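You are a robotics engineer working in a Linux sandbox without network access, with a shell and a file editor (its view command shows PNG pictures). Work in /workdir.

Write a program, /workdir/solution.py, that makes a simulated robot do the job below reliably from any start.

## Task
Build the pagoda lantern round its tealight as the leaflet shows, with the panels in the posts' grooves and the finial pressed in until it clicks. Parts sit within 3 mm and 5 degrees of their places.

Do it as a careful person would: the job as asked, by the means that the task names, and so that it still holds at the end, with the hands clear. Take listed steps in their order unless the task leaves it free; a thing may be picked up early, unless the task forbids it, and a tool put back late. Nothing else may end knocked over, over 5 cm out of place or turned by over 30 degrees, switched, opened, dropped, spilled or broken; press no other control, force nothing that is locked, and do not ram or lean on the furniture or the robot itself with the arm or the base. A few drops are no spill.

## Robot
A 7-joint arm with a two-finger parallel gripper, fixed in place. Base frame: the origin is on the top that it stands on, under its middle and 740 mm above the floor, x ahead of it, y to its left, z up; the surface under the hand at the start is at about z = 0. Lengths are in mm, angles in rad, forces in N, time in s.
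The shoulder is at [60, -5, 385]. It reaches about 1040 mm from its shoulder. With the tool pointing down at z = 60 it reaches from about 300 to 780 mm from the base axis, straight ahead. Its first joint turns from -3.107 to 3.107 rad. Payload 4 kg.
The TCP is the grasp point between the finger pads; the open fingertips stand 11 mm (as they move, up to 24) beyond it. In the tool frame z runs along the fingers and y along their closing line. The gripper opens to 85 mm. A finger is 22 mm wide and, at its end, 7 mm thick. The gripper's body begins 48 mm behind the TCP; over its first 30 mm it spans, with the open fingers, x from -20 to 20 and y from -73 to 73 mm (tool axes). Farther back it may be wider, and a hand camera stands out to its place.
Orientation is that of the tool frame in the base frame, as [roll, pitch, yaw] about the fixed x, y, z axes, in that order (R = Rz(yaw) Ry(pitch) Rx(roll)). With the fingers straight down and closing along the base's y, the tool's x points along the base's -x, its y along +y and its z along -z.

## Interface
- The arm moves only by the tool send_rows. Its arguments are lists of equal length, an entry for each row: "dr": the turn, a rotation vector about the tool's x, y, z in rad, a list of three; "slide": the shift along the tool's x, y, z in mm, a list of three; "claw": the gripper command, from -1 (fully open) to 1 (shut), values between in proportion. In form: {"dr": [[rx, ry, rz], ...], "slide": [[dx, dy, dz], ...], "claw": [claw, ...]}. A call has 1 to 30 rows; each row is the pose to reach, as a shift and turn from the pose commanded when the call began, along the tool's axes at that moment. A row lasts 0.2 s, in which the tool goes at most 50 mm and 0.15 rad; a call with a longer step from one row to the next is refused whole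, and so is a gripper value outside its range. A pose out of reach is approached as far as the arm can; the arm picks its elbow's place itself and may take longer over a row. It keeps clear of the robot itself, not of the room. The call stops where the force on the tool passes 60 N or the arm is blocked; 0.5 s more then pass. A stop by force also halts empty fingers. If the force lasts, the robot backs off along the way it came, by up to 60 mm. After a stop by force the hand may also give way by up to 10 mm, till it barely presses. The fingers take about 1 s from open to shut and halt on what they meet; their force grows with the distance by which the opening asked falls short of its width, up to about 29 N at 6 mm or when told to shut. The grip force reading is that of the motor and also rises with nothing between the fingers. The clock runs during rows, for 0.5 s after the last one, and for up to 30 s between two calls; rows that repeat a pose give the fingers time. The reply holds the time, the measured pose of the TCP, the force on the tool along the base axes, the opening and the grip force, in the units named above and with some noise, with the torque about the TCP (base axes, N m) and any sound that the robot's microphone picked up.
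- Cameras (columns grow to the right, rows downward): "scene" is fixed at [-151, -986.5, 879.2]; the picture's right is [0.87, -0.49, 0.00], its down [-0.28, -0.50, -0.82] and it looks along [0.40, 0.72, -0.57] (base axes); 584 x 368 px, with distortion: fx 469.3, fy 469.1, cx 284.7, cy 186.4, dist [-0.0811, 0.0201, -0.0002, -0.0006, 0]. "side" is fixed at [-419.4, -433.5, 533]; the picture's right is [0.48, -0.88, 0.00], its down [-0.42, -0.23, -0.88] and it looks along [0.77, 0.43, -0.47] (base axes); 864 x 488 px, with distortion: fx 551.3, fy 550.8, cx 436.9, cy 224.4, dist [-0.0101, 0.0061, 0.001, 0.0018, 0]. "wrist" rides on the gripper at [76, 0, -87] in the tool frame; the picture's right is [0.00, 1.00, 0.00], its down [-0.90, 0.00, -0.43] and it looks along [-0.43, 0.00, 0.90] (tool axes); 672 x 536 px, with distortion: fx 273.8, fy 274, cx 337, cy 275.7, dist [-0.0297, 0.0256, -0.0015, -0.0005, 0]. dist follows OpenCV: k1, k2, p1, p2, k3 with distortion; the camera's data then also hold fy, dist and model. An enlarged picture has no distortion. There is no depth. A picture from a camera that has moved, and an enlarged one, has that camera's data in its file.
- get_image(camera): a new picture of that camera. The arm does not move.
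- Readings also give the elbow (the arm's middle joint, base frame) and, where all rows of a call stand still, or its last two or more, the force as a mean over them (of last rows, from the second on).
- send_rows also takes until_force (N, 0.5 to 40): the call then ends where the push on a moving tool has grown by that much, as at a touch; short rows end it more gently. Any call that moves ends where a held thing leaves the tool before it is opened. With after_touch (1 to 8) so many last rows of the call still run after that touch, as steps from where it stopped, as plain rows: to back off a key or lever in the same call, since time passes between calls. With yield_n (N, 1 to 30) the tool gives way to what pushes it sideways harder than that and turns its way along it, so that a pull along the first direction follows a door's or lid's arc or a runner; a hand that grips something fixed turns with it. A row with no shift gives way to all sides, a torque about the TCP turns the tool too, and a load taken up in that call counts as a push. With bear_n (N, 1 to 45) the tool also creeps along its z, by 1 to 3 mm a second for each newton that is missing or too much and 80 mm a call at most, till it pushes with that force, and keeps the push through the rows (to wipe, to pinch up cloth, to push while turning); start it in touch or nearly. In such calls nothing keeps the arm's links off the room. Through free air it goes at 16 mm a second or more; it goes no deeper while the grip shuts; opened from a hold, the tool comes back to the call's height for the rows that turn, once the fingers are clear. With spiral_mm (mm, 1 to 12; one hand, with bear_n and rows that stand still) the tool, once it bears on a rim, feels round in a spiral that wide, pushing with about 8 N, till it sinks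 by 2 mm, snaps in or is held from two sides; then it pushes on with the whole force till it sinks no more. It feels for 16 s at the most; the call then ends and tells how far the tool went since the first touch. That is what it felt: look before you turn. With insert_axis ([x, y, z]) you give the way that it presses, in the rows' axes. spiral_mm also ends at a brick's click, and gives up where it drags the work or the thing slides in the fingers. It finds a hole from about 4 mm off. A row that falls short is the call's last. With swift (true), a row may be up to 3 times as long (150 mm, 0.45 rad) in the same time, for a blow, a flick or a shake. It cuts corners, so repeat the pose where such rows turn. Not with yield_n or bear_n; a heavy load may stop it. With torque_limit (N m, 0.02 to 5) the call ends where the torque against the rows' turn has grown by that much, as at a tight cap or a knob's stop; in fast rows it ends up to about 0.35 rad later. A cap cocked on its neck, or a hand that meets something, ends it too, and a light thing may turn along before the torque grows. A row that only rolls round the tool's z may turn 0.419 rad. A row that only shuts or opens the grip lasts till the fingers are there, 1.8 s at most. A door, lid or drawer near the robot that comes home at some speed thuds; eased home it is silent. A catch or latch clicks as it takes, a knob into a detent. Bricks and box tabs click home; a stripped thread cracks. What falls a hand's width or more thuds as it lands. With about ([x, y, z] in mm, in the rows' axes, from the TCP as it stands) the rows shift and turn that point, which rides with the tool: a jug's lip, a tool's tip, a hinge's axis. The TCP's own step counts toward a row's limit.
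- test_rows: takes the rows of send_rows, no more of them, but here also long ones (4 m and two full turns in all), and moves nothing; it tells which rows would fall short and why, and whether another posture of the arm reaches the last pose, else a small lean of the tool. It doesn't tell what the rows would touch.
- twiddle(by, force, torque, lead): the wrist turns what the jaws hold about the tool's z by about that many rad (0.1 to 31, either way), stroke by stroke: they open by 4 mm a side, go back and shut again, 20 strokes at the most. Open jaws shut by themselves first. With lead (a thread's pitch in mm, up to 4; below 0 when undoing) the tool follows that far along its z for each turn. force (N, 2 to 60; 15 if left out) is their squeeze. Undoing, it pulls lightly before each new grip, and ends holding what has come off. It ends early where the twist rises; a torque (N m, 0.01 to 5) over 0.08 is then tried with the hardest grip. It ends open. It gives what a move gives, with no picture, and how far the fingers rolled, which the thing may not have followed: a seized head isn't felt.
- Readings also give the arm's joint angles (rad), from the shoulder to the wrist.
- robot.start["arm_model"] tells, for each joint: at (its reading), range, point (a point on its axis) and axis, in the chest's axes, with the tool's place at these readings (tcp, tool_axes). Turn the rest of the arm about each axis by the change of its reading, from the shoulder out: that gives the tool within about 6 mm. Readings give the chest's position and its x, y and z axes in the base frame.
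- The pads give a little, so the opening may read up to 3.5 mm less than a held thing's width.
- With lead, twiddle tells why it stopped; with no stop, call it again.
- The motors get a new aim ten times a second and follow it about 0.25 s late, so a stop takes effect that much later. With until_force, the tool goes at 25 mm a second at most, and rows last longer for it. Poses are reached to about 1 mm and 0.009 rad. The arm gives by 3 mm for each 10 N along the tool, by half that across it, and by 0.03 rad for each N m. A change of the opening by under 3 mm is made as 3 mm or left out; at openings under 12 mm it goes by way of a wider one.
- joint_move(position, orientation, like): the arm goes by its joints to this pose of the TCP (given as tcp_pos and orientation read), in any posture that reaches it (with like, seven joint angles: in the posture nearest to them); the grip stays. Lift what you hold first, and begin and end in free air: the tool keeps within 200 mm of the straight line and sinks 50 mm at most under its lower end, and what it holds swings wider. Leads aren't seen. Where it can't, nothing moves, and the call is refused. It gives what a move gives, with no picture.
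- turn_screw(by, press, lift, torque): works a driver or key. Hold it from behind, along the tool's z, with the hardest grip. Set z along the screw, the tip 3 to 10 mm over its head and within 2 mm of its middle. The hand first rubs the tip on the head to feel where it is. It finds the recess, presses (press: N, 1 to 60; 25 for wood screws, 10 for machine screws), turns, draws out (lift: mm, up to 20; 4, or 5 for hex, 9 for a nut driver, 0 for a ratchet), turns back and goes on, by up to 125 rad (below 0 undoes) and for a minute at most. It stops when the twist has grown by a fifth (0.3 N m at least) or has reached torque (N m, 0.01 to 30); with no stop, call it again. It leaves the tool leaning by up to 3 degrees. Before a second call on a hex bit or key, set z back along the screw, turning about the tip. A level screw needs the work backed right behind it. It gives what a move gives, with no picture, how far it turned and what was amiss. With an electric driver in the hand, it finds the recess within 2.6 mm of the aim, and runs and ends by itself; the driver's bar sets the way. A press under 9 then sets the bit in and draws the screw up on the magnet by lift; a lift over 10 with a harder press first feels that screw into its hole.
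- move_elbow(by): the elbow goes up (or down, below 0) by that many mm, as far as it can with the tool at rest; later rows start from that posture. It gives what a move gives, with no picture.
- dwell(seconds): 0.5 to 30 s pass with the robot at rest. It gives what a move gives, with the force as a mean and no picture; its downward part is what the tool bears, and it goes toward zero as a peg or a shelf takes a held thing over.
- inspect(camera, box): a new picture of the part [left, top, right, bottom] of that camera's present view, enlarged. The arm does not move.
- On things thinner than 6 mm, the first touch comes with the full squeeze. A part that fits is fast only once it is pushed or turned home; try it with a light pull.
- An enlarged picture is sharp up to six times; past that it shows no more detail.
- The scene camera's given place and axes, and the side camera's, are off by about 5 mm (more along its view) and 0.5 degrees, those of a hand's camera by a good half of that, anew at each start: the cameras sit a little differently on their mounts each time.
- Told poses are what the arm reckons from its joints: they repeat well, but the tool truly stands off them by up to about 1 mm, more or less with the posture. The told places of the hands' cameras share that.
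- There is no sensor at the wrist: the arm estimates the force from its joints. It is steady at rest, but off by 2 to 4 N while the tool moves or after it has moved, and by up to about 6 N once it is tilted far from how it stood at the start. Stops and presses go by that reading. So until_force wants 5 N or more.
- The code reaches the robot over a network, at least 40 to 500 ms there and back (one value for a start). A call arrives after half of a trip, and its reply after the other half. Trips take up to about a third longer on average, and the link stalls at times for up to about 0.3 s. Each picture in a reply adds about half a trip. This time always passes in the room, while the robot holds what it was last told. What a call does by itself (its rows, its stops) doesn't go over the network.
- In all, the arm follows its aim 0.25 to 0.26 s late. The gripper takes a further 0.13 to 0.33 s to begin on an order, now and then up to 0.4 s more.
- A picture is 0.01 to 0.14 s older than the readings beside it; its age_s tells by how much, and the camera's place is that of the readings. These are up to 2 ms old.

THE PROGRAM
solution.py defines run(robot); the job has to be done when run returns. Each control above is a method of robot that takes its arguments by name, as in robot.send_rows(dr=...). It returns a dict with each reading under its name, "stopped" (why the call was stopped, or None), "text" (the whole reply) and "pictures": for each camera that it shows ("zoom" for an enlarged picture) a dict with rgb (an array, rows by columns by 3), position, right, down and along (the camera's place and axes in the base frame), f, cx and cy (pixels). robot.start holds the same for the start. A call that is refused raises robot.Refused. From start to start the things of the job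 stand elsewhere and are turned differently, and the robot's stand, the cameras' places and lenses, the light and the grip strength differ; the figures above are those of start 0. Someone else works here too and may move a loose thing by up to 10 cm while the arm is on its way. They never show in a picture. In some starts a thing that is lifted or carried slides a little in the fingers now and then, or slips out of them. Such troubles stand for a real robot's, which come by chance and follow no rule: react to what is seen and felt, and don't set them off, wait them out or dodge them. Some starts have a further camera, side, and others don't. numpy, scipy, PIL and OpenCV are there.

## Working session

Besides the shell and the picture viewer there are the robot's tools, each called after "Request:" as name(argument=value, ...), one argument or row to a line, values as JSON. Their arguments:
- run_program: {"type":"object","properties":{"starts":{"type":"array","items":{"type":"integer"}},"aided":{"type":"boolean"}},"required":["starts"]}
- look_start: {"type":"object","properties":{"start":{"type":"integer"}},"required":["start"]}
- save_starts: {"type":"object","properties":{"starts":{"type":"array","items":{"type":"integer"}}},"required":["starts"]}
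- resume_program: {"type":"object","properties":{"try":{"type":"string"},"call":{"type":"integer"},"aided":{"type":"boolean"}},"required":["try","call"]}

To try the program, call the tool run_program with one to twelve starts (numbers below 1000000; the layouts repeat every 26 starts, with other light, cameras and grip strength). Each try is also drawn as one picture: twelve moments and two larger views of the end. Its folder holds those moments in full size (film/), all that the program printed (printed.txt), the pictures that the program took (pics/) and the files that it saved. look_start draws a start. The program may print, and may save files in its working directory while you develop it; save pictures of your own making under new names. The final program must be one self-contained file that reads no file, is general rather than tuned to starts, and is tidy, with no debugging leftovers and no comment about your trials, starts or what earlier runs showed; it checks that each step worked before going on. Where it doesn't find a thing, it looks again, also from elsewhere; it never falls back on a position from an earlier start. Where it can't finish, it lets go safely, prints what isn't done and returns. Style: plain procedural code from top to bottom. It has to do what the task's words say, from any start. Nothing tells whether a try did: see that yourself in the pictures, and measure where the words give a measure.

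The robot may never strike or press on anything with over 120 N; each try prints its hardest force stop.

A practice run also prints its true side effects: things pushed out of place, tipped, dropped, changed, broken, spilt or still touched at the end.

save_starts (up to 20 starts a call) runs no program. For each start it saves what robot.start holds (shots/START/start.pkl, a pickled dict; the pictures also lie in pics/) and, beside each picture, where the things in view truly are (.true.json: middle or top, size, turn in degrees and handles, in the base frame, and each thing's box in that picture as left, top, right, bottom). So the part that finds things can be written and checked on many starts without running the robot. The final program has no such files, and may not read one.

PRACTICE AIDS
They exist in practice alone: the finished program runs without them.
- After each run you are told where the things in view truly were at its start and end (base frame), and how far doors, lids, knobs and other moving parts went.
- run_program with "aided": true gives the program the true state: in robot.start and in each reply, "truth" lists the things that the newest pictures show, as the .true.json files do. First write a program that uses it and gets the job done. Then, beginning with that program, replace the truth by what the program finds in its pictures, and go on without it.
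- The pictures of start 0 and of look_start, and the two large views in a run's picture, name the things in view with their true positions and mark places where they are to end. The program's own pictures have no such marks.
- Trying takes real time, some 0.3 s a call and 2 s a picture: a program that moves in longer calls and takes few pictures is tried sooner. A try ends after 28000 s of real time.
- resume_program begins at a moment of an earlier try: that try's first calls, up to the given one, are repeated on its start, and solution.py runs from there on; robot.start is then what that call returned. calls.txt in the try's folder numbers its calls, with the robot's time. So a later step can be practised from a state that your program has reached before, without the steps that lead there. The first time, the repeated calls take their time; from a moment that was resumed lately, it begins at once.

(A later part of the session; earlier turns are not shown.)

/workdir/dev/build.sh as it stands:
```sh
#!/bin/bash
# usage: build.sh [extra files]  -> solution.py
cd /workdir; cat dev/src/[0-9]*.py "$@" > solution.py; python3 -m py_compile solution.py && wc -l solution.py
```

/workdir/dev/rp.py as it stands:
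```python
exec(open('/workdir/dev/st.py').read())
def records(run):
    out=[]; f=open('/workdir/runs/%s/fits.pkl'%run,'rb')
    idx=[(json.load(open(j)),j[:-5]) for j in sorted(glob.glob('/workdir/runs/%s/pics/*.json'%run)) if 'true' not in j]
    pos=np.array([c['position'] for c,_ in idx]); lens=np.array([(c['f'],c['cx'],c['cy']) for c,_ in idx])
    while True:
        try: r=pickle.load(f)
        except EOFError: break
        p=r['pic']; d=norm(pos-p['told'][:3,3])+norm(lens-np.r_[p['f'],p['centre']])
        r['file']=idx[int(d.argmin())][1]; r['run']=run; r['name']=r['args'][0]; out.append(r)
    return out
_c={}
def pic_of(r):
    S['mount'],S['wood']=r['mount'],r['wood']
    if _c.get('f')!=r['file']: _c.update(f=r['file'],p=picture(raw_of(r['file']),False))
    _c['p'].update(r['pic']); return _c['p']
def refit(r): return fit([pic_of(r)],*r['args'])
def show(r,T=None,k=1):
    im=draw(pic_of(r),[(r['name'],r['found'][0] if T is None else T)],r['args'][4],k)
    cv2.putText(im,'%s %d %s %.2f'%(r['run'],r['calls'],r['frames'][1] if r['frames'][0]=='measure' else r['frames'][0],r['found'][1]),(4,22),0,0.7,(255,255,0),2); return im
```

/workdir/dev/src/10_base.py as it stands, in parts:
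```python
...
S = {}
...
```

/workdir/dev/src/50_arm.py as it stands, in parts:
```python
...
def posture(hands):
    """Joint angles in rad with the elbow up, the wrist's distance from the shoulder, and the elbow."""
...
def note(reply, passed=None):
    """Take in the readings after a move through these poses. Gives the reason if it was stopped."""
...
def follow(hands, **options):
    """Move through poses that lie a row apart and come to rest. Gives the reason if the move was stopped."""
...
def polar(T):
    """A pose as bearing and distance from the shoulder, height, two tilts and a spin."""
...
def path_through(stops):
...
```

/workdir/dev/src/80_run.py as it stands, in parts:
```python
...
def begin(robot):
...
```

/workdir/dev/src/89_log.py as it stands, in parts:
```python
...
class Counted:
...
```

```bash
cd /workdir; cat dev/src/40_room.py dev/src/55_spot.py dev/src/60_find.py
```

```text
# ---------------------------------------------------------------- the room

CELL, MAP_CORNER, MAP_CELLS = 10.0, np.array([-400.0, -900.0, 0.0]), (140, 180, 29)


def grid_points(step, z=0.0):
    """A grid over the mapped part of the room, indexed by x, then y."""
    xs, ys = (MAP_CORNER[i] + np.arange(0, MAP_CELLS[i] * CELL, step) for i in (0, 1))
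    return np.stack(np.meshgrid(xs, ys, [z], indexing='ij'), axis=-1)[:, :, 0]


def wood_colour(pic):
    """The colour of the table in front of the robot, as this camera shows it."""
    ground = grid_points(CELL).reshape(-1, 3)
    ground = ground[(ground[:, 0] > 180) & (norm(ground) < 520)]
    ground = ground[in_sight(pic, ground)]
    r, g, b = np.log(lookup(cv2.GaussianBlur(pic['rgb'], (0, 0), 1.5), project(pic, ground)) + 6).T
    warm = r - b > np.percentile(r - b, 80) - 0.25
    return float(np.median((r - g)[warm])), float(np.median((g - b)[warm]))


def bare(pic):
    """Pixels that show wood: the table, a rack or the floor."""
    if 'bare' not in pic:
        glare = step_up(cv2.blur(np.float32(pic['rgb'][..., 0]), (5, 5)), 90, 150)
        wood = (cv2.GaussianBlur(tones(pic)[0], (0, 0), 1.0) > -0.12 - 0.14 * glare).astype(np.uint8)
        wood = cv2.morphologyEx(wood, cv2.MORPH_OPEN, np.ones((3, 3), np.uint8))
        count, labels, stats, _ = cv2.connectedComponentsWithStats(wood, connectivity=4)
        pic['bare'] = ((stats[:, cv2.CC_STAT_AREA] > 3500) & (np.arange(count) > 0))[labels]
    return pic['bare']


def map_walls(pics):
    """The distance of each map cell from the edge of the region in which wood was seen."""
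    ground = grid_points(CELL)
    for pic in pics:
        uv = project(pic, ground)
        S['table'] |= within(pic, uv, 2) & lookup(bare(pic), uv)
    seen = ndimage.binary_opening(S['table'], np.ones((4, 4))) | (norm(ground) < 120)
    room = np.zeros(seen.shape, np.uint8)
    cv2.fillConvexPoly(room, cv2.convexHull(cv2.findNonZero(seen.astype(np.uint8))), 1)
    S['walls'] = ndimage.distance_transform_edt(room) * CELL - CELL


def hull(name):
    return np.array(MODELS[name].get('hull', MODELS[name]['solids']))


def carve(pics):
    """Free the map's cells through which a picture shows wood or a known part, and all over bare table."""
    for pic in pics:
        cells = np.argwhere(S['filled'])
        points = MAP_CORNER + cells * CELL
        origin, shown = eye(pic)[:3, 3], unmasked(pic)
        reach = np.where(bare(pic), 1e6, 0).astype(np.float32) * shown
        for thing in S['things'] if pic['hand'] is not None else ():
            ray = origin - thing['pose'][:3, 3]
            for box in apply(thing['pose'], corners(hull(thing['name']) + (0, 0, 0, 5, 5, 3))) if ray[2] > 0.75 * norm(ray) else ():
                reach = np.maximum(reach, fill_box(np.zeros_like(reach), pic, box, norm(box - origin).max() + 15) * shown)
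        uv = project(pic, points)
        free = within(pic, uv, 2) & (norm(points - origin) < lookup(cv2.erode(reach, np.ones((3, 3))), uv))
        S['filled'][tuple(cells[free].T)] = False
    S['filled'] &= S['filled'][..., :1].copy()
    solid = ndimage.binary_opening(S['filled'], np.ones((2, 2, 2)))
    solid = np.pad(np.logical_or.accumulate(solid[..., ::-1], axis=2)[..., ::-1], ((0, 0), (0, 0), (0, 10)))
    S['distance'] = (ndimage.distance_transform_edt(~solid) * CELL).astype(np.float32)


def box_distance(points, T, boxes):
    beyond = np.abs(apply(inv(T), points)[..., None, :] - boxes[:, :3]) - boxes[:, 3:]
    return (norm(np.maximum(beyond, 0)) + np.minimum(beyond.max(axis=-1), 0)).min(axis=-1)


def room_at(points, radii, skip=()):
    """How much room balls at these points have, less a margin for how well each obstacle is known."""
    cells = np.moveaxis((points - MAP_CORNER) / CELL, -1, 0)
    room = np.minimum(ndimage.map_coordinates(S['distance'], cells, order=1, mode='nearest') - 14,
                      ndimage.map_coordinates(S['walls'], cells[:2], order=1, mode='nearest') - 10)
    room = np.minimum(room, points[..., 2] + 4)
    near = norm(points[..., :2] - (20, 50)) < 290 + radii
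    room[near] = np.minimum(room[near], box_distance(points[near], np.eye(4), np.array(STAND)) - 5)
    solids = [(thing['pose'], hull(thing['name'])) for thing in S['things'] if not any(thing is s for s in skip)]
    for T, boxes in solids + S['racks']:
        near = norm(points - T[:3, 3]) < 160 + radii
        room[near] = np.minimum(room[near], box_distance(points[near], T, boxes))
    return np.minimum(room - radii, 40)


# ---------------------------------------------------------------- finding parts in wide pictures
# How a part may rest: its pose, how far a turn changes its looks, and a level slice through it
# as its colour, its height, the half sizes of its outline and those of a hole in it.

RESTS = {
    'plinth': [(pose(), 90, 'pale', 24, (68, 68), (15, 15))],
    'tealight': [(pose(), 0, 'pale', 15, (17, 17), (0, 0))],
    'post': [(pose(z=RACK_FLOOR), 0, 'navy', 105, (8, 8), (0, 0))],
    'panel': [(pose(z=RACK_FLOOR), 180, 'pale', 102, (39, 3), (0, 0))],
    'large roof': [(pose(), 90, 'blue', 14, (76, 76), (22, 22))],
    'upper storey': [(pose(), 90, 'pale', 48, (21, 21), (0, 0))],
    'small roof': [(pose(), 90, 'blue', 12, (50, 50), (10, 10))],
    'finial': [(pose(-20.6, 0, 16.3, pitch=105), 180, 'gold', 10, (17, 8), (0, 0))],
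    'holder': [(pose(), 0, 'pit', 18, (3, 3), (0, 0))]}
SLICE = 2.5


def level_slice(pics, paint, z):
    """How much each place at that height shows the colour, as a mean over the pictures."""
    size = int(MAP_CELLS[1] * CELL / SLICE), int(MAP_CELLS[0] * CELL / SLICE)
    total, count = np.zeros(size[::-1], np.float32), np.zeros(size[::-1], np.float32)
    plane = np.array([[0, SLICE, MAP_CORNER[0]], [SLICE, 0, MAP_CORNER[1]], [0, 0, z], [0, 0, 1]])
    for pic in pics:
        lens = np.array([[pic['f'], 0, pic['centre'][0]], [0, pic['f'], pic['centre'][1]], [0, 0, 1]])
        to_pixels = lens @ (inv(eye(pic)) @ plane)[:3]
        ahead = np.add.outer(to_pixels[2, 1] * np.arange(size[1]), to_pixels[2, 0] * np.arange(size[0])) + to_pixels[2, 2] > 0
        mask = unmasked(pic)
        both = cv2.warpPerspective(np.dstack([colour(pic, paint) * mask, mask]), to_pixels, size,
                                   flags=cv2.INTER_LINEAR | cv2.WARP_INVERSE_MAP)
        total += both[..., 0] * ahead
        count += both[..., 1] * ahead
    return np.where(count > 0.5, total / np.maximum(count, 0.5), 0.2).astype(np.float32)


def likeness(level, outer, hole, yaw):
    """By how much the colour within the outline passes that beside it and in its hole."""
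    reach = int((norm(np.array(outer)) + 16) / SLICE)
    steps = np.arange(-reach, reach + 1) * SLICE
    local = np.stack(np.meshgrid(steps, steps, indexing='ij'), axis=-1) @ pose(yaw=yaw)[:2, :2]
    beyond = np.abs(local) - outer
    in_hole = (np.abs(local) < hole).all(axis=2)
    zones = [(beyond <= 0).all(axis=2) & ~in_hole] + [in_hole] * (hole[0] > 0)
    zones += [(beyond[..., 1 - i] <= 3) & (beyond[..., i] > 3) & (beyond[..., i] < 13) & (s * local[..., i] > 0)
              for i in (0, 1) for s in (1, -1)]
    means = np.array([cv2.filter2D(level, -1, (zone / zone.sum()).astype(np.float32)) for zone in zones])
    return means[0] - 0.6 * means[1:].max(axis=0) - 0.4 * means[1:].mean(axis=0)


def guesses(pics, name, count, near=None, radius=0.0, floor=0.0):
    """The poses at which the pictures' colours look most like the part, as (score, pose)."""
    ground = grid_points(SLICE)
    distance = norm(ground - SHOULDER * (1, 1, 0))
    allowed = (distance < 880) & (ground[..., 0] - SHOULDER[0] > -0.5 * distance) & (np.kron(S['walls'], np.ones((4, 4))) > 0)
    allowed &= (np.abs(ground[..., :2] - STAND[0][:2]) > STAND[0][3:5]).any(axis=2)
    if near is not None:
        allowed &= norm(ground[..., :2] - near[:2]) < radius
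    for other in S['things']:
        if other is not S['held']:
            close = allowed & (norm(ground - other['pose'][:3, 3] * (1, 1, 0)) < 130)
            allowed[close] = box_distance(ground[close], other['pose'], hull(other['name']) + (0, 0, 0, 0, 0, 300)) > 4
    found = []
    for rest, period, paint, z, outer, hole in RESTS[name]:
        level = level_slice(pics, paint, floor + z)
        yaws = np.arange(0, max(period, 1), 7.5)
        scores = np.array([likeness(level, outer, hole, yaw) for yaw in yaws])
        best = np.where(allowed, scores.max(axis=0), 0)
        for _ in range(count):
            i, j = np.unravel_index(best.argmax(), best.shape)
            if best[i, j] > 0.12:
                found.append((float(best[i, j]), pose(*ground[i, j, :2], floor, yaws[scores[:, i, j].argmax()]) @ rest))
            best[norm(ground - ground[i, j]) < max(max(outer), 22)] = 0
    return sorted(found, key=lambda guess: -guess[0])[:count]


# ---------------------------------------------------------------- looking

FINEST = 6.0  # pixels to a millimetre


def snap(points=None):
    """A picture from the hand, enlarged to these points if any are given."""
    if points is not None:
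        height, width = S['lens']['rgb'].shape[:2]
        view = dict(S['lens'], hand=S['hand'])
        uv = np.clip(project(view, points), 0, (width, height))
        least = max(0.2, view['f'] / norm(points.mean(axis=0) - eye(view)[:3, 3]) / FINEST)
        half = np.array([width, height]) * np.clip(((np.ptp(uv, axis=0) + 16) / (width, height)).max(), least, 1) / 2
        centre = np.clip((uv.min(axis=0) + uv.max(axis=0)) / 2, half, (width, height) - half)
        if half[0] < 0.45 * width:
            box = np.rint(np.r_[centre - half, centre + half]).astype(int).tolist()
            return picture(S['robot'].inspect(camera='wrist', box=box)['pictures']['zoom'], True)
    return picture(S['robot'].get_image(camera='wrist')['pictures']['wrist'], True)


def outline(name, T, margin=0.0):
    return apply(T, corners(hull(name) + (0, 0, 0, margin, margin, 0))).reshape(-1, 3)


def aimed(point, distance, yaw, lean):
    """The pose of the hand at which its camera looks at the point from that distance."""
    T = hand_pose((0, 0, 0), yaw, lean)
    camera = T @ S['mount']
    return shifted(T, point - camera[:3, 3] - distance * camera[:3, 2])


def clear_ones(hands, least):
    hands = np.array(hands)
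    hands = hands[slack(hands) > 0]
    return hands[clearance(hands, *load_balls()) > least] if len(hands) else hands


def first_clear(hands, least=15.0):
    """Go to the first of these poses that is in reach and clear. False if there is none."""
    return any(travel(T) for T in clear_ones(hands, least)[:4])


def look_down_on(point, distance, spin=0.0):
    """Bring the hand's camera over a point, or as nearly over it as the room allows."""
    bearing = heading(point - SHOULDER)
    views = [(abs(lean + 25) + 0.15 * more + 0.1 * abs(turn), aimed(point, distance + more, bearing + spin + turn, lean))
             for lean in (-25, -15, -35, -5, -45, 5, 15, -55, 25) for more in (0, 60, 120, 190) for turn in (0, 50, -50, 100, -100, 150, -150)]
    return first_clear([T for _, T in sorted(views, key=lambda view: view[0])], 18)


def slimmed(pic):
    """The picture without what was worked out from it."""
    return dict({key: pic[key] for key in ('f', 'centre', 'told', 'hand', 'gap')}, rgb=np.uint8(pic['rgb']))


def wide_picture():
    """A picture of all that the hand's camera sees, which also goes into the map."""
    pic = snap()
    S['wide'] = S['wide'][-15:] + [slimmed(pic)]
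    map_walls([pic])
    carve([pic])
    return pic


def survey():
    """Wide pictures of the table from high above it, first facing the stand and then facing outward."""
    pics, here = [], polar(S['hand'])
    side, inward = np.copysign(1, here[0]), np.copysign(150, here[5])
    stations = [(50, 340, inward), (-50, 340, inward), (-75, 470, 0), (0, 470, 0), (75, 470, 0),
                (50, 600, 0), (20, 600, 0), (-20, 600, 0), (-50, 600, 0)]
    for bearing, radius, spin in stations:
        tilts = apply(pose(yaw=spin), -22 * Y)[:2]
        for _ in range(2):
            hands = from_polar(np.array([(side * bearing * share, radius - pull, 380, *tilts, spin) for share in (1, 0.8, 0.6, 0.4)
                                         for pull in (0, -40, -80, 50, 100, 150) if 300 < radius - pull < 620]))
            hands = clear_ones(hands, 25)[:1]
            if not len(hands) or (pics and norm(hands[0, :3, 3] - S['hand'][:3, 3]) < 60) or not travel(hands[0]):
                break
            straighten()
            pics.append(wide_picture())
            log('survey', polar(S['hand']).round())
    return pics


def upright(T):
    """The level frame under that pose, turned like it."""
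    axis = T[:3, 1] if abs(T[2, 1]) < 0.7 else np.cross(Z, T[:3, 0])
    return pose(*T[:3, 3], heading(axis) - 90)


def middle(thing):
    points = outline(thing['name'], thing['pose'])
    return (points.min(axis=0) + points.max(axis=0)) / 2


def in_rack(thing):
    return thing['name'] in ('post', 'panel') and not thing.get('built') and tilt(thing['pose']) < 20


def rack_round(thing):
    return upright(thing['pose']), np.array([block(*((27, 27) if thing['name'] == 'post' else (56, 42)), -RACK_FLOOR, RACK_TOP - RACK_FLOOR)])


def in_the_way(thing, skip=()):
    """The other things, as they may hide this one."""
    if S['held'] is not None:
        S['held']['pose'] = S['hand'] @ S['grip']
    others = [(other['pose'], MODELS[other['name']]['solids']) for other in S['things']
              if not any(other is left for left in (thing, *skip)) and norm(other['pose'][:2, 3] - thing['pose'][:2, 3]) < 260]
    return others + ([rack_round(thing)] if in_rack(thing) and thing is not S['held'] else [])


def measure(thing, pic, shift, turn, turns=(0,), skip=()):
    """Fit a thing that rests on something level. Gives its pose and the share of its edges found."""
    name, frame = thing['name'], upright(thing['pose'])
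    frame[:2, 3] = middle(thing)[:2]
    rock = 0.6 if in_rack(thing) else 0.15
    spread = (shift, shift, 0.5, rock, rock, turn if MODELS[name]['turns'] or tilt(thing['pose']) > 20 else 0.01)
    fits = [fit([pic], name, frame @ pose(yaw=a) @ inv(frame) @ thing['pose'], frame @ pose(yaw=a), spread, in_the_way(thing, skip))
            for a in turns]
    return max(fits, key=lambda found: found[1])[:2]


def well_seen(thing):
    """Whether the hand's camera, where it is, has a steep and free view of the thing."""
    view, points = dict(S['lens'], hand=S['hand'], gap=S['gap']), outline(thing['name'], thing['pose'], 10)
    ray = eye(view)[:3, 3] - middle(thing)
    return norm(ray) < 480 and ray[2] > 0.85 * norm(ray) and in_sight(view, points).all()


def examine(name, T):
    """Check a guess in an enlarged picture. Gives the thing, or None if it is something else."""
    thing = dict(name=name, pose=T)
    if not well_seen(thing):
        if not look_down_on(middle(thing), 330):
            return None
        wide_picture()
    pic = snap(outline(name, T, 14))
    turns = {'post': (0, 30, 60), 'holder': (0, 22, 45, 67), 'finial': (0, 180)}.get(name, (0,))
    thing['pose'], share = measure(thing, pic, 4, 9, turns)
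    thing['pose'], share = measure(thing, pic, 1.2, 2.5)
    log('examine', name, desc(T)[[0, 1, 5]], '->', desc(thing['pose']), share)
    return thing if share > 0.55 else None


def find(name, count, pics, near=None, radius=0.0):
    """Look for that many more parts of a kind, going by these wide pictures. Gives how many are still missing."""
    for score, T in guesses(pics, name, count + 4, near, radius):
        thing = examine(name, T) if count else None
        if thing and all(norm(middle(thing) - middle(other)) > 14 for other in S['things']):
            S['things'].append(thing)
            S['racks'] += [rack_round(thing)] * in_rack(thing)
            count -= 1
    return count


def calibrate(plinth):
    """Find where the hand's camera truly sits, from pictures of the plinth taken from several sides."""
    top, views, taken = raised(plinth['pose'], PLINTH_TOP), [], []
    bearing = heading(top[:3, 3] - SHOULDER)
    for spin, lean in ((0, -25), (110, -25), (110, 10), (0, 15), (-110, 10), (-110, -25)):
        options = [(abs(more) + 0.3 * abs(turn) + 0.3 * distance, aimed(top[:3, 3], distance, bearing + spin + turn, lean + more))
                   for distance in (190, 230, 280, 340) for more in (0, 12, -12, 24, 36) for turn in (0, 30, -30, 60, -60)]
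        hands = [T for _, T in sorted(options, key=lambda option: option[0])
                 if all(norm(untwist(inv(T) @ earlier)[3:]) > 0.35 for earlier in taken)]
        if first_clear(hands, 18):
            taken.append(S['hand'])
            pic = snap(outline('plinth', plinth['pose'], 10))
            T = fit([pic], 'plinth', plinth['pose'], top, (5, 5, 4, 0.5, 0.5, 1.5), in_the_way(plinth))[0]
            T, share, information = fit([pic], 'plinth', T, T @ pose(z=PLINTH_TOP), (20, 20, 20, 5, 5, 5), in_the_way(plinth), False)
            log('calibration view', desc(T), share)
            if share < 0.4:
                return False
            noise = 0.2 * inv(information) + np.diag(np.r_[[0.2] * 3, np.radians([0.04] * 3)] ** 2)
            views.append((pic['hand'], inv(eye(pic)) @ T @ pose(z=PLINTH_TOP), np.linalg.cholesky(inv(noise)).T))
    if len(views) < 3:
        return False
    top = upright(top)
    top[2, 3] = PLINTH_TOP
    spread = np.r_[[3.0] * 3, np.radians([0.4] * 3), 50, 50, 0.6, np.radians([0.15, 0.15, 20])]

    def misfit(x):
        mount, there = S['told mount'] @ twist(x[:6]), top @ twist(x[6:])
        return np.concatenate([root @ untwist(inv(hand @ mount @ seen) @ there) for hand, seen, root in views] + [x / spread])

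    x = optimize.least_squares(misfit, np.zeros(12), x_scale=spread, loss='soft_l1', f_scale=2).x
    S['mount'], plinth['pose'] = S['told mount'] @ twist(x[:6]), top @ twist(x[6:]) @ pose(z=-PLINTH_TOP)
    log('mount', x[:3], np.degrees(x[3:6]), 'plinth', desc(plinth['pose']), 'misfit', np.abs(misfit(x)).max())
    return True


def loose(name):
    return [thing for thing in S['things'] if thing['name'] == name and not thing.get('built') and thing is not S['held']]


def built(name):
    return [thing for thing in S['things'] if thing['name'] == name and thing.get('built')]


def find_again(name, near):
    """Forget where the loose parts of a kind were and look for them anew, first round that point."""
    stale = loose(name)
    S['things'] = [thing for thing in S['things'] if not any(thing is other for other in stale)]
    missing = KIT[name] - len(built(name))
    set_gap(85)
    for spin in (0, 80, -80):
        if missing and near is not None and look_down_on(near, 380, spin):
            missing = find(name, missing, [wide_picture()], near, 330)
    if missing:
        find(name, missing, survey())
    return bool(loose(name))
```

```bash
cd /workdir; cat dev/src/30_vision.py; cat dev/lg.sh dev/sub.py dev/why.py dev/resume.sh
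```

```text
# ---------------------------------------------------------------- pictures

def camera_pose(raw):
    T = np.eye(4)
    T[:3, :3] = Rotation.from_matrix(np.array([raw['right'], raw['down'], raw['along']]).T).as_matrix()
    T[:3, 3] = raw['position']
    return T


def picture(raw, on_hand):
    """A picture without distortion, with the hand's pose and opening if it rode on the hand."""
    rgb, f = np.ascontiguousarray(raw['rgb'], np.uint8), float(raw['f'])
    if raw.get('dist') is not None:
        given = np.array([[f, 0, raw['cx']], [0, raw.get('fy', f), raw['cy']], [0, 0, 1]])
        wanted = np.array([[f, 0, raw['cx']], [0, f, raw['cy']], [0, 0, 1]])
        maps = cv2.initUndistortRectifyMap(given, np.array(raw['dist'], float), None, wanted, rgb.shape[1::-1], cv2.CV_32FC1)
        rgb = cv2.remap(rgb, *maps, cv2.INTER_LINEAR, borderMode=cv2.BORDER_REPLICATE)
    pic = dict(rgb=rgb.astype(np.float32), f=f, centre=np.array([raw['cx'], raw['cy']], float),
               told=camera_pose(raw), hand=None)
    if on_hand:
        pic.update(hand=pic['told'] @ inv(S['told mount']), gap=S['gap'])
        pic['hand'][:3, 3] = S['hand'][:3, 3]
        S['hand'] = pic['hand']
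    return pic


def eye(pic):
    return pic['told'] if pic['hand'] is None else pic['hand'] @ S['mount']


def project(pic, points):
    local = apply(inv(eye(pic)), points)
    depth = np.maximum(local[..., 2:], 1e-3)
    return local[..., :2] / depth * pic['f'] + pic['centre']


def within(pic, uv, border=0):
    height, width = pic['rgb'].shape[:2]
    return ((uv[..., 0] >= border) & (uv[..., 0] <= width - 1 - border)
            & (uv[..., 1] >= border) & (uv[..., 1] <= height - 1 - border))


def lookup(image, uv):
    u = np.clip(np.rint(uv[..., 0]), 0, image.shape[1] - 1).astype(np.intp)
    v = np.clip(np.rint(uv[..., 1]), 0, image.shape[0] - 1).astype(np.intp)
    return image[v, u]


def step_up(value, low, high):
    return np.clip((value - low) / (high - low), 0, 1)


def tones(pic):
    """Warmth and yellowness of each pixel, measured against the table's wood."""
    if 'tones' not in pic:
        r, g, b = np.log(cv2.GaussianBlur(np.float32(pic['rgb']), (0, 0), 0.7) + 6).transpose(2, 0, 1)
        red, blue = pic.get('wood') or S['wood']
        pic['tones'] = (r - b - red - blue, (g - b - blue) - 1.25 * (r - g - red))
    return pic['tones']


def colour(pic, name):
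    """How much each pixel looks like that colour, from 0 to 1."""
    if name not in pic:
        warmth, yellow = tones(pic)
        if name == 'pale':
            found = step_up(warmth, 0.0, -0.45)
        elif name == 'blue':
            found = step_up(yellow, -0.02, -0.12) * step_up(warmth, -0.5, -0.7)
        elif name == 'navy':
            found = step_up(yellow, -0.08, -0.3) * step_up(warmth, 0.0, -0.3)
        elif name == 'pit':
            grey = pic['rgb'].mean(axis=2).astype(np.uint8)
            wood = cv2.blur((warmth > -0.3).astype(np.float32), (21, 21))
            found = step_up(grey / (cv2.medianBlur(grey, 21) + 1.0), 0.8, 0.5) * step_up(wood, 0.7, 0.9)
        else:
            found = step_up(yellow, 0.12, 0.3) * step_up(warmth, -0.35, -0.1)
        pic[name] = found.astype(np.float32)
    return pic[name]


def fingertip(gap):
    """How far the fingertips stand beyond the TCP at that opening."""
    return float(np.sqrt(57.5 ** 2 - (gap / 2 - 5.7) ** 2) - 33.2)


def hand_boxes(gap):
    tip, inner = fingertip(gap), gap / 2
    boxes = [block(38, 40, -145, -70), block(20, 40, -75, -47)]
    for s in (1, -1):
        boxes += [block(11, 3.75, tip - 37.5, tip, y=s * (inner + 3.75)),
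                  block(9, 4, tip - 37.5, tip - 6, y=s * (inner + 10)),
                  block(19.5, 16, -75, tip - 37, y=s * (inner + 16.5)),
                  block(14, 20, -90, tip - 45, y=s * min(inner + 26, 53))]
    return boxes


def corners(boxes):
    signs = np.array([(a, b, c) for a in (-1, 1) for b in (-1, 1) for c in (-1, 1)])
    return boxes[:, None, :3] + boxes[:, None, 3:] * signs


def fill_box(image, pic, box, value):
    """Paint a box, given by its corners, into an image of the picture's size."""
    if (apply(inv(eye(pic)), box)[:, 2] > 5).all():
        cv2.fillConvexPoly(image, cv2.convexHull(np.rint(project(pic, box)).astype(np.int32)), float(value))
    return image


def unmasked(pic):
    """1 where the picture shows the room and 0 where it shows the hand or the robot's stand."""
    mask = np.ones(pic['rgb'].shape[:2], np.float32)
    for box in corners(np.array(STAND)):
        fill_box(mask, pic, np.minimum(box, (1e3, 1e3, 300)), 0)
    if pic['hand'] is not None:
        for box in apply(pic['hand'], corners(np.array(hand_boxes(pic['gap'])[1:]) + (0, 0, 0, 2, 2, 2))):
            fill_box(mask, pic, box, 0)
    return mask


def hidden(origin, points, T, boxes, margin):
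    """Which points are hidden from the origin by these boxes, which stand at pose T."""
    if not len(points) or not len(boxes):
        return np.zeros(len(points), bool)
    back, boxes = inv(T), np.array(boxes)
    start = apply(back, origin)
    way = (apply(back, points) - start)[:, None]
    way = np.where(np.abs(way) < 1e-9, 1e-9, way)
    half = np.maximum(boxes[:, 3:] + margin, 0.05)
    a, b = (boxes[:, :3] - half - start) / way, (boxes[:, :3] + half - start) / way
    enter, leave = np.minimum(a, b).max(axis=2), np.maximum(a, b).min(axis=2)
    return ((enter < leave) & (enter < 1) & (leave > 0)).any(axis=1)


def in_sight(pic, points, others=()):
    """Which points the picture shows, with the hand and the other things (pose, boxes) in the way."""
    origin = eye(pic)[:3, 3]
    seen = within(pic, project(pic, points), 4)
    if pic['hand'] is not None:
        seen[seen] = ~hidden(origin, points[seen], pic['hand'], hand_boxes(pic['gap']), 0.4)
    for T, boxes in others:
        seen[seen] = ~hidden(origin, points[seen], T, boxes, 0.5)
    return seen


# ---------------------------------------------------------------- fitting a shape to pictures

def ball_outlines(balls, origin):
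    """Points, outward normals and directions of the outline of a chain of balls on the z axis."""
    rows = []
    for z, radius in balls:
        view = origin - z * Z
        distance = norm(view)
        view = view / distance
        a = np.cross(view, X if abs(view[0]) < 0.9 else Y)
        a /= norm(a)
        angle = np.linspace(0, 2 * np.pi, int(8 + 5 * radius), endpoint=False)[:, None]
        out = np.cos(angle) * a + np.sin(angle) * np.cross(view, a)
        rows.append(np.hstack([z * Z + radius * (out + view * radius / distance), out, np.cross(view, out)]))
    return np.vstack(rows).reshape(-1, 3, 3).transpose(1, 0, 2)


def contour(pic, model, T, others=()):
    """The model's edges as the picture should show them: the points in the part's frame, their
    pixels, their normals in the picture (outward), and whether the colour changes across them."""
    origin = apply(inv(T), eye(pic)[:3, 3])
    rows = model['edges']
    point, way, face_a, face_b, rounding, kind = *rows[:, :12].reshape(-1, 4, 3).transpose(1, 0, 2), *rows[:, 12:].T
    view = origin - point
    view /= norm(view)[:, None]
    facing_a, facing_b = (face_a * view).sum(axis=1), (face_b * view).sum(axis=1)
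    bounding = (facing_a > 0) != (facing_b > 0)
    across = np.cross(way, view)
    across /= norm(across)[:, None] + 1e-9
    between = face_a + face_b
    out = np.where(((kind == RIM) & ~bounding)[:, None], face_b - face_a, between)
    across *= np.where((across * out).sum(axis=1) < 0, -1, 1)[:, None]
    bulge = np.where(bounding[:, None], across, between / norm(between)[:, None])
    point = point + rounding[:, None] * (bulge - between)
    coloured = (kind == RIM) | ((kind != PLAIN) & bounding)
    keep = (bounding | ((facing_a > 0) & (kind != SMOOTH))) & (np.abs((way * view).sum(axis=1)) < 0.99)
    point, way, across, coloured = point[keep], way[keep], across[keep], coloured[keep]
    if 'balls' in model:
        more, out, along = ball_outlines(model['balls'], origin)
        point, way, across = np.vstack([point, more]), np.vstack([way, along]), np.vstack([across, out])
        coloured = np.r_[coloured, np.ones(len(more), bool)]
        ray = (point - origin) / norm(point - origin)[:, None]
        miss = norm(np.cross(model['balls'][:, :1] * Z - origin, ray[:, None]))
        keep = (miss > model['balls'][:, 1] - 0.1).all(axis=1)
        point, way, across, coloured = point[keep], way[keep], across[keep], coloured[keep]
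    keep = ~hidden(origin, point + 0.15 * across, np.eye(4), model['solids'], -0.1)
    keep &= in_sight(pic, apply(T, point), others)
    point, way, across, coloured = point[keep], way[keep], across[keep], coloured[keep]
    uv = project(pic, apply(T, point))
    along = project(pic, apply(T, point + 0.1 * way)) - uv
    normal = along[:, ::-1] * (1, -1) / (norm(along)[:, None] + 1e-12)
    normal *= np.where(((project(pic, apply(T, point + 0.1 * across)) - uv) * normal).sum(axis=1) < 0, -1, 1)[:, None]
    return point, uv, normal, coloured


def pixel_motion(pic, T, points):
    """How the points' pixels move with a small shift and turn of the frame T that they are given in."""
    C = inv(eye(pic)) @ T
    local = apply(C, points)
    moves = np.concatenate([np.tile(np.eye(3), (len(points), 1, 1)), np.cross(np.eye(3), points[:, None])], axis=1)
    moves = moves @ C[:3, :3].T
    depth = local[:, None, 2:]
    return (pic['f'] * (moves[..., :2] - local[:, None, :2] * moves[..., 2:] / depth) / depth).transpose(0, 2, 1)


def edge_offsets(pic, uv, normal, reach):
    """How far along each normal the nearest clear edge lies, in pixels, and how strong it is."""
    steps = np.arange(-np.ceil(reach) - 3, np.ceil(reach) + 3.1, 0.5)
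    profile = 0
    for side in (-1.2, 0, 1.2):
        at = (uv[:, None] + steps[:, None] * normal[:, None] + side * normal[:, None, ::-1] * (1, -1)).astype(np.float32)
        profile = profile + cv2.remap(pic['rgb'], at[..., 0], at[..., 1], cv2.INTER_LINEAR, borderMode=cv2.BORDER_REPLICATE) / 3
    slope = norm(ndimage.gaussian_filter1d(profile, 1.4, axis=1, order=1, mode='nearest')) * 2
    peak = (slope[:, 1:-1] >= slope[:, :-2]) & (slope[:, 1:-1] > slope[:, 2:]) & (np.abs(steps[1:-1]) <= reach)
    merit = np.where(peak, slope[:, 1:-1] * np.exp(-(steps[1:-1] / reach) ** 2), 0)
    best, row = merit.argmax(axis=1) + 1, np.arange(len(uv))
    before, at, after = slope[row, best - 1], slope[row, best], slope[row, best + 1]
    offset = steps[best] + 0.25 * np.clip((after - before) / (2 * at - before - after + 1e-6), -1, 1)
    shade = np.clip(130 / (profile.mean(axis=(1, 2)) + 10), 1, 1.8)
    return offset, np.where(merit.max(axis=1) > 0, at * shade, 0)


def edge_energy(pic, blur):
    key = ('energy', blur)
    if key not in pic:
        smooth = cv2.GaussianBlur(pic['rgb'], (0, 0), 0.8)
        gx, gy = cv2.Sobel(smooth, -1, 1, 0, scale=1 / 8), cv2.Sobel(smooth, -1, 0, 1, scale=1 / 8)
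        xx, xy, yy = (gx * gx).sum(axis=2), (gx * gy).sum(axis=2), (gy * gy).sum(axis=2)
        field = np.dstack([xx - yy, 2 * xy]) / (xx + yy + 60)[..., None]
        pic[key] = cv2.GaussianBlur(field, (0, 0), blur) * np.float32(np.hypot(blur, 1.5) / 1.5)
    return pic[key]


def search(pics, model, frame, local, spread, others):
    """The frame near this one at which the edges and colour borders of the part that stands at
    local in it agree best with the pictures."""
    rng = np.random.default_rng(0)
    centre, width = np.zeros(6), spread.copy()
    for _ in range(4):
        tries = centre + rng.uniform(-2, 2, (2500, 6)) * width
        tries[0] = centre
        merit, samples = np.zeros(len(tries)), 0
        now = frame @ twist(centre)
        for pic in pics:
            point, uv, normal, coloured = contour(pic, model, now @ local, others)
            some = rng.permutation(len(point))[:160]
            if len(some) < 6:
                continue
            point, uv, normal, coloured = point[some], uv[some], normal[some], coloured[some]
            motion = pixel_motion(pic, now, apply(local, point))
            blur = float(np.clip(np.round(0.3 * np.median(norm(np.einsum('nij,ni->nj', motion, normal) * width))), 1, 6))
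            at = (uv + np.tensordot(tries - centre, motion, (1, 2))).astype(np.float32)
            double = np.c_[normal[:, 0] ** 2 - normal[:, 1] ** 2, 2 * normal[:, 0] * normal[:, 1]]
            merit += np.minimum((lookup(edge_energy(pic, blur), at) * double).sum(axis=2), 1).sum(axis=1)
            paint = cv2.GaussianBlur(colour(pic, model['colour']), (0, 0), 0.6 * blur)
            out = normal[coloured] * (1 + blur)
            merit += 1.5 * np.maximum(lookup(paint, at[:, coloured] - out) - lookup(paint, at[:, coloured] + out), 0).sum(axis=1)
            samples += len(some)
        centre = tries[np.argmax(merit / max(samples, 1) - 0.008 * ((tries / spread) ** 2).sum(axis=1))]
        width = width * 0.42
    return frame @ twist(centre)


def fit(pics, name, T, prior, spread, others=(), coarse=True):
    """Fit a part to pictures. spread says how far it may be from T, as three shifts and three
    turns of the frame prior. Gives its pose, the share of its edges that were found, and the
    information matrix of that frame."""
    model, local = MODELS[name], inv(prior) @ T
    spread = np.r_[spread[:3], np.radians(spread[3:])]
    frame = search(pics, model, prior, local, spread, others) if coarse else prior
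    share, information = 0.0, np.diag(spread ** -2)
    for reach in (4, 3, 2.5, 2, 2):
        rows, offsets, strengths = [], [], []
        for pic in pics:
            point, uv, normal, _ = contour(pic, model, frame @ local, others)
            if len(point):
                offset, strength = edge_offsets(pic, uv, normal, reach)
                rows.append(np.einsum('nij,ni->nj', pixel_motion(pic, frame, apply(local, point)), normal))
                offsets.append(offset)
                strengths.append(strength)
        if sum(map(len, rows)) < 12:
            return T, 0.0, information
        rows, offsets, strengths = np.vstack(rows), np.concatenate(offsets), np.concatenate(strengths)
        trust, away, change = step_up(strengths, 3, 16), untwist(inv(prior) @ frame), np.zeros(6)
        for scale in (reach, 0.5 * reach, 0.35 * reach):
            weight = trust / (1 + ((offsets - rows @ change) / scale) ** 2) ** 2
            information = rows.T @ (rows * weight[:, None]) + np.diag(spread ** -2)
            change = np.linalg.solve(information, rows.T @ (weight * offsets) - away / spread ** 2)
        frame = frame @ twist(change)
        close = np.abs(offsets - rows @ change) < np.maximum(1.0, 0.25 * norm(rows[:, :3]))
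        share = float(np.mean(close & (strengths > 5)))
    return frame @ local, share, information
#!/bin/bash
# usage: lg.sh run_start n [skip]  -> last n lines, plan lines collapsed
awk '{k=$4" "$5; if($4=="plan"){c++; last=$0; next} if(c){print last" (x"c")"; c=0} print} END{if(c)print last" (x"c")"}' /workdir/runs/$1/log.txt | sed 's/  */ /g; s/the commanded pose now.*got//' | tail -n $2 | head -n $(( $2 - ${3:-0} )) | cut -c1-${W:-190}
def sub(f,a,b):
    f='/workdir/dev/src/'+[x for x in __import__('os').listdir('/workdir/dev/src') if x.startswith(str(f))][0]
    s=open(f).read(); assert s.count(a)==1,(f,a,s.count(a)); open(f,'w').write(s.replace(a,b))
def between(f,a,b,new):
    f='/workdir/dev/src/'+[x for x in __import__('os').listdir('/workdir/dev/src') if x.startswith(str(f))][0]
    s=open(f).read(); i=s.index(a); j=s.index(b,i) if b else len(s); open(f,'w').write(s[:i]+new+s[j:])
exec(open('/workdir/dev/rp.py').read())
def last_state(run):
    fs=sorted(glob.glob('/workdir/runs/%s/state_*'%run),key=lambda f:int(f.split('_')[-1].split('.')[0])); restore(fs[-1]); return fs[-1]
def why(hands,width,thing,leans=None,top=8):
    balls=hand_balls(width+SPARE); rows=[]
    stages=[hands,backed(hands,25),backed(hands,50),pose(z=30)@hands]
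    reach=np.min([slack(s) for s in stages],axis=0)
    fing=np.min([clearance(s,balls[:FINGER_BALLS],(thing,)) for s in stages],axis=0)
    body=np.min([clearance(s,balls[FINGER_BALLS:],(thing,)) for s in stages],axis=0)
    D=S['distance']; S['distance']=D*0+200
    body2=np.min([clearance(s,balls[FINGER_BALLS:],(thing,)) for s in stages],axis=0); S['distance']=D
    for i in np.argsort(-np.minimum(np.minimum(reach,body2),10))[:top]:
        print(polar(hands[i]).round(),None if leans is None else leans[i],'reach %.0f fingers %.1f body %.1f nomap %.1f'%(reach[i],fing[i],body[i],body2[i]))
def hmap(k=4,box=None):
    F=S['distance']==0
    H=F.shape[2]-np.argmax(F[:,:,::-1],axis=2); H[~F.any(axis=2)]=0
    im=cv2.applyColorMap((H*8).astype(np.uint8),cv2.COLORMAP_JET)[:,:,::-1].copy(); im[S['walls']<0]//=3
    for t in S['things']:
        c=np.rint((middle(t)[:2]-MAP_CORNER[:2])/CELL).astype(int); im[c[0],c[1]]=255
    im[46,90]=(255,0,255)
    return cv2.resize(im[::-1,::-1],None,fx=k,fy=k,interpolation=0)
#!/bin/bash
# usage: resume.sh state-file  -> solution.py that goes on from that state
cd /workdir; cat > /tmp/res.py <<EOT


def run(robot):
    restore('/workdir/$1')
    S["robot"] = Counted(robot, S["calls"])
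    undone = finish(STEPS[len([t for t in S['things'] if t.get('built')]) - 1:])
    withdraw()
    print(undone)
EOT
dev/build.sh /tmp/res.py
```

```bash
cd /workdir; cat > /tmp/exp.py <<'EOT'


def run(robot):
    robot = Counted(robot)
    begin(robot)
    np.set_printoptions(suppress=True, linewidth=200, precision=2)
    def st(tag):
        q, span, el = posture(S['hand'][None])
        print(tag, S['reply']['clock'], np.round(S['reply']['joint angles'], 2), 'model', q[0].round(2), 'elbow', S['reply']['elbow'], el[0].round(), 'tcp', S['reply']['tcp_pos'], S['reply']['stopped'])
    st('in')
    for b, r, z, sp in ((70, 450, 300, 0), (-60, 500, 300, 60), (40, 600, 300, -100), (-10, 330, 300, 0)):
        follow(path_through([polar(S['hand']), np.array([b, r, z, 0, 0, sp])])[1:])
        st('swept')
        sunk = posture(S['hand'][None])[2][0, 2] - S['reply']['elbow'][2]
        r = robot.move_elbow(by=float(sunk + 10))
        print(r['text'][:200].replace('\n', ' | '))
        note(r, [S['aim']])
        st('raised')
        follow([S['aim']])
        st('rest')
EOT
dev/build.sh /tmp/exp.py
```

```text
1753 solution.py
```

Request:
run_program(
  starts=[22],
  aided=true,
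)

```text
start 22: the program ran to its end; ended at 49 s after 17 calls; force stops 0; side effects: none; picture: runs/022_start22/film.png
truly, at the start (base frame, mm): lantern plinth middle [375.0, 54.0, 12.0], turned -129.0 degrees; battery tealight middle [314.0, -60.0, 17.0], turned 178.0 degrees; grooved post middle [669.0, 181.0, 66.0], turned -135.0 degrees; fretwork panel middle [545.0, 284.0, 57.0], turned -135.0 degrees; grooved post middle [631.0, 143.0, 66.0], turned -135.0 degrees; fretwork panel middle [466.0, 204.0, 57.0], turned -135.0 degrees; grooved post middle [593.0, 105.0, 66.0], turned -135.0 degrees; fretwork panel middle [602.0, 227.0, 57.0], turned -135.0 degrees; grooved post middle [554.0, 66.0, 66.0], turned -135.0 degrees; fretwork panel middle [523.0, 148.0, 57.0], turned -135.0 degrees; large roof middle [289.0, -207.0, 27.0], turned 45.0 degrees; upper storey middle [363.0, -404.0, 25.0], turned 28.0 degrees; small roof middle [57.0, -440.0, 23.0], turned 51.0 degrees; brass finial middle [180.0, -281.0, 10.0], turned -26.0 degrees; leaflet middle [689.0, -49.0, 133.0], turned -123.0 degrees
truly, at the end (base frame, mm): lantern plinth middle [375.0, 54.0, 12.0], turned -129.0 degrees; battery tealight middle [314.0, -60.0, 17.0], turned 178.0 degrees; grooved post middle [669.0, 181.0, 66.0], turned -135.0 degrees; fretwork panel middle [545.0, 284.0, 57.0], turned -135.0 degrees; grooved post middle [631.0, 143.0, 66.0], turned -135.0 degrees; fretwork panel middle [466.0, 204.0, 57.0], turned -135.0 degrees; grooved post middle [593.0, 105.0, 66.0], turned -135.0 degrees; fretwork panel middle [602.0, 227.0, 57.0], turned -135.0 degrees; grooved post middle [554.0, 66.0, 66.0], turned -135.0 degrees; fretwork panel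 middle [523.0, 148.0, 57.0], turned -135.0 degrees; large roof middle [289.0, -207.0, 27.0], turned 45.0 degrees; upper storey middle [363.0, -404.0, 25.0], turned 28.0 degrees; small roof middle [57.0, -440.0, 23.0], turned 51.0 degrees; brass finial middle [180.0, -281.0, 10.0], turned -26.0 degrees; leaflet middle [689.0, -49.0, 133.0], turned -123.0 degrees
.] tcp [213.8, 422.4, 300.4] None
rest 15.7 [ 1.13  0.44 -0.13  1.66  0.08  1.04 -0.06] model [ 1.23  0.43  0.    1.66  0.01  1.04 -0.  ] elbow [141.1, 157.9, 765.8] [119. 166. 767.] tcp [213.8, 422.4, 300.4] None
swept 25.3 [-0.8   0.55  0.39  1.49 -0.22  1.14  1.23] model [-1.05  0.54  0.    1.48 -0.    1.12  1.04] elbow [211.1, -165.1, 741.1] [ 168. -187.  746.] tcp [310.4, -432.1, 300.2] None
clock: 26.7 | tcp_pos: [310.2, -432.5, 300.1] | orientation: [3.142, 0.002, -0.002] | wrist_force: [-0.2, 1.1, -0.4] | ft_torque: [-0.14, 0.16, -0.09] | finger_gap: 85.1 | grasp_force: 0.1 | joint angles: [-0.827, 
raised 26.7 [-0.83  0.55  0.36  1.49 -0.2   1.14  1.22] model [-1.05  0.54  0.    1.48  0.    1.12  1.04] elbow [206.1, -166.9, 741.9] [ 169. -188.  746.] tcp [310.2, -432.5, 300.1] None
rest 28.4 [-0.83  0.55  0.36  1.49 -0.2   1.14  1.22] model [-1.05  0.54  0.    1.48  0.    1.12  1.05] elbow [206.1, -166.9, 741.9] [ 169. -188.  746.] tcp [310.2, -432.4, 300.1] None
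swept 37.3 [ 0.92  0.8   0.5   1.05 -0.36  1.36 -1.52] model [ 0.7   0.77  0.    1.04 -0.    1.32 -1.74] elbow [248.8, 238.1, 676.2] [285. 189. 686.] tcp [519.3, 385.7, 300.3] None
clock: 38.7 | tcp_pos: [519.8, 385.5, 300.6] | orientation: [-3.14, 0.0, -1.045] | wrist_force: [-2.0, 0.3, 1.9] | ft_torque: [-0.1, -0.16, -0.08] | finger_gap: 85.1 | grasp_force: 0.2 | joint angles: [0.836, 0.78,
raised 38.7 [ 0.84  0.78  0.31  1.05 -0.22  1.34 -1.61] model [ 0.7   0.77  0.    1.04 -0.    1.32 -1.74] elbow [264.1, 216.9, 682.0] [286. 189. 686.] tcp [519.8, 385.5, 300.6] None
rest 40.4 [ 0.84  0.78  0.31  1.05 -0.22  1.34 -1.61] model [ 0.7   0.78  0.    1.04  0.    1.33 -1.74] elbow [264.1, 216.9, 682.0] [286. 190. 685.] tcp [519.6, 385.5, 300.3] None
swept 45.7 [ 0.01  0.19  0.22  2.03 -0.05  0.93  0.06] model [-0.17  0.19  0.    2.03  0.    0.93 -0.  ] elbow [139.9, -3.9, 797.9] [139. -14. 798.] tcp [384.4, -57.0, 299.2] None
clock: 46.8 | tcp_pos: [384.5, -56.9, 299.2] | orientation: [3.14, 0.004, -0.176] | wrist_force: [-0.3, 2.5, 1.2] | ft_torque: [-0.36, 0.01, -0.02] | finger_gap: 85.1 | grasp_force: 0.0 | joint angles: [0.014, 0.18
raised 46.8 [ 0.01  0.19  0.22  2.03 -0.05  0.93  0.06] model [-0.17  0.19  0.    2.03  0.    0.93 -0.  ] elbow [139.9, -3.9, 797.9] [139. -14. 798.] tcp [384.5, -56.9, 299.2] None
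rest 48.4 [ 0.01  0.19  0.22  2.03 -0.05  0.93  0.06] model [-0.17  0.19  0.    2.03  0.    0.93 -0.  ] elbow [139.9, -3.9, 797.9] [139. -14. 798.] tcp [384.5, -56.9, 299.2] None
```

```bash
cd /workdir; ls runs | tail -22; for r in 020_start0 020_start4 020_start7; do echo $r; awk 'NR%9==0' runs/$r/joints.txt | sed 's/  */ /g' | cut -c1-120 | tail -n 22; done
```

```text
016_start22
017_start22
018_start0
018_start22
018_start25
018_start3
019_start0
019_start1
019_start2
019_start3
019_start4
019_start5
020_start0
020_start1
020_start2
020_start4
020_start6
020_start7
020_start8
020_start9
021_start4
022_start22
020_start0
12 joint_move [181. 454. 379.] [ 1.26 0.17 -0.05 1.84 0.02 0.74 -0.02] 85.1 0.1
27 send_rows [446. 460. 380.] [ 0.76 0.46 -0.18 1.42 0.11 0.87 -0.08] 85.1 0.1
45 send_rows [252. 2. 238.] [-0.67 0.44 -0.24 2.22 -0.27 1.03 2.75] 85.1 0.0
72 send_rows [ 271. -364. 235.] [-1.22 0.42 0.18 2.09 -0.84 0.68 1.94] 85.1 0.1
89 send_rows [ 301. -363. 32.] [-0.63 1.05 0.6 1.75 -0.82 0.77 0.51] 47.5 0.0
99 send_rows [ 304. -367. 66.] [-0.61 0.96 0.57 1.75 -0.65 0.77 0.74] 48.4 0.1
110 send_rows [ 305. -366. 66.] [-0.61 0.94 0.51 1.78 -0.54 0.69 1.01] 48.1 0.1
120 send_rows [ 303. -362. 32.] [-0.62 1.06 0.69 1.82 -1.08 0.82 0. ] 38.0 2.6
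130 send_rows [ 305. -364. 66.] [-0.62 0.92 0.44 1.81 -0.42 0.6 1.28] 48.1 0.2
140 send_rows [ 305. -364. 66.] [-0.64 0.89 0.4 1.87 -0.41 0.5 1.44] 48.4 0.0
020_start4
13 send_rows [530. 1. 380.] [-0.43 0.2 -0.51 1.83 0.18 0.76 -0.16] 85.2 0.1
28 send_rows [322. 134. 231.] [-0.72 0.4 -0.92 2.41 -0.3 0.36 1.56] 85.2 0.2
45 send_rows [ 218. -122. 353.] [-0.88 0.2 0.28 2.03 -0.31 1.49 2.8 ] 85.2 0.0
73 send_rows [ 646. -169. 341.] [-0.07 0.49 0.33 1.54 -0.27 0.71 0.22] 85.2 0.2
94 send_rows [413. 111. 225.] [-0.83 0.68 -1.14 2.22 0.55 0.43 0.62] 48.5 0.0
105 send_rows [529. 94. 67.] [-0.06 1.08 -0.43 1.41 0.38 1.02 -0.46] 48.5 0.0
115 send_rows [520. 92. 33.] [ 0.01 1.13 -0.49 1.48 0.7 1. -0.02] 37.6 0.0
125 send_rows [528. 90. 67.] [-0.12 1.05 -0.4 1.46 0.26 0.93 -0.71] 48.5 0.0
135 send_rows [527. 87. 67.] [-0.17 1.02 -0.37 1.55 0.14 0.8 -0.96] 48.5 0.1
146 send_rows [522. 91. 33.] [ 0.04 1.09 -0.52 1.66 1.03 0.88 0.39] 48.5 0.1
156 send_rows [521. 94. 33.] [-0.16 1.04 -0.31 1.67 0.02 0.57 -1.21] 37.6 0.1
020_start7
12 joint_move [ 182. -454. 380.] [-1.26 0.17 0.06 1.83 -0.01 0.76 0.01] 85.2 0.0
27 send_rows [ 445. -460. 379.] [-0.77 0.45 0.18 1.43 -0.13 0.88 0.1 ] 85.2 0.1
45 send_rows [ 202. -307. 342.] [-0.29 0.2 1.02 1.95 -0.2 1.1 1.74] 85.2 0.2
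76 send_rows [ 427. -104. 226.] [-0.1 0.43 0.67 2.23 -1.08 0.81 2.25] 48.4 0.1
87 send_rows [544. -84. 66.] [ 0.25 1.22 0.93 1.38 -0.91 1.31 0.43] 48.4 0.0
97 send_rows [536. -83. 33.] [ 0.34 1.23 0.82 1.44 -0.74 1.06 1.02] 37.2 0.0
107 send_rows [543. -88. 66.] [ 0.21 1.22 0.96 1.44 -1.02 1.33 0.17] 48.4 0.0
117 send_rows [542. -77. 66.] [ 0.42 1.15 0.84 1.52 -0.65 0.98 1.33] 48.4 0.0
128 send_rows [537. -82. 33.] [ 0.2 1.24 0.94 1.66 -1.32 1.22 -0.28] 48.4 0.1
138 send_rows [537. -85. 33.] [ 0.43 1.16 0.76 1.64 -0.67 0.74 1.72] 37.2 0.0
```

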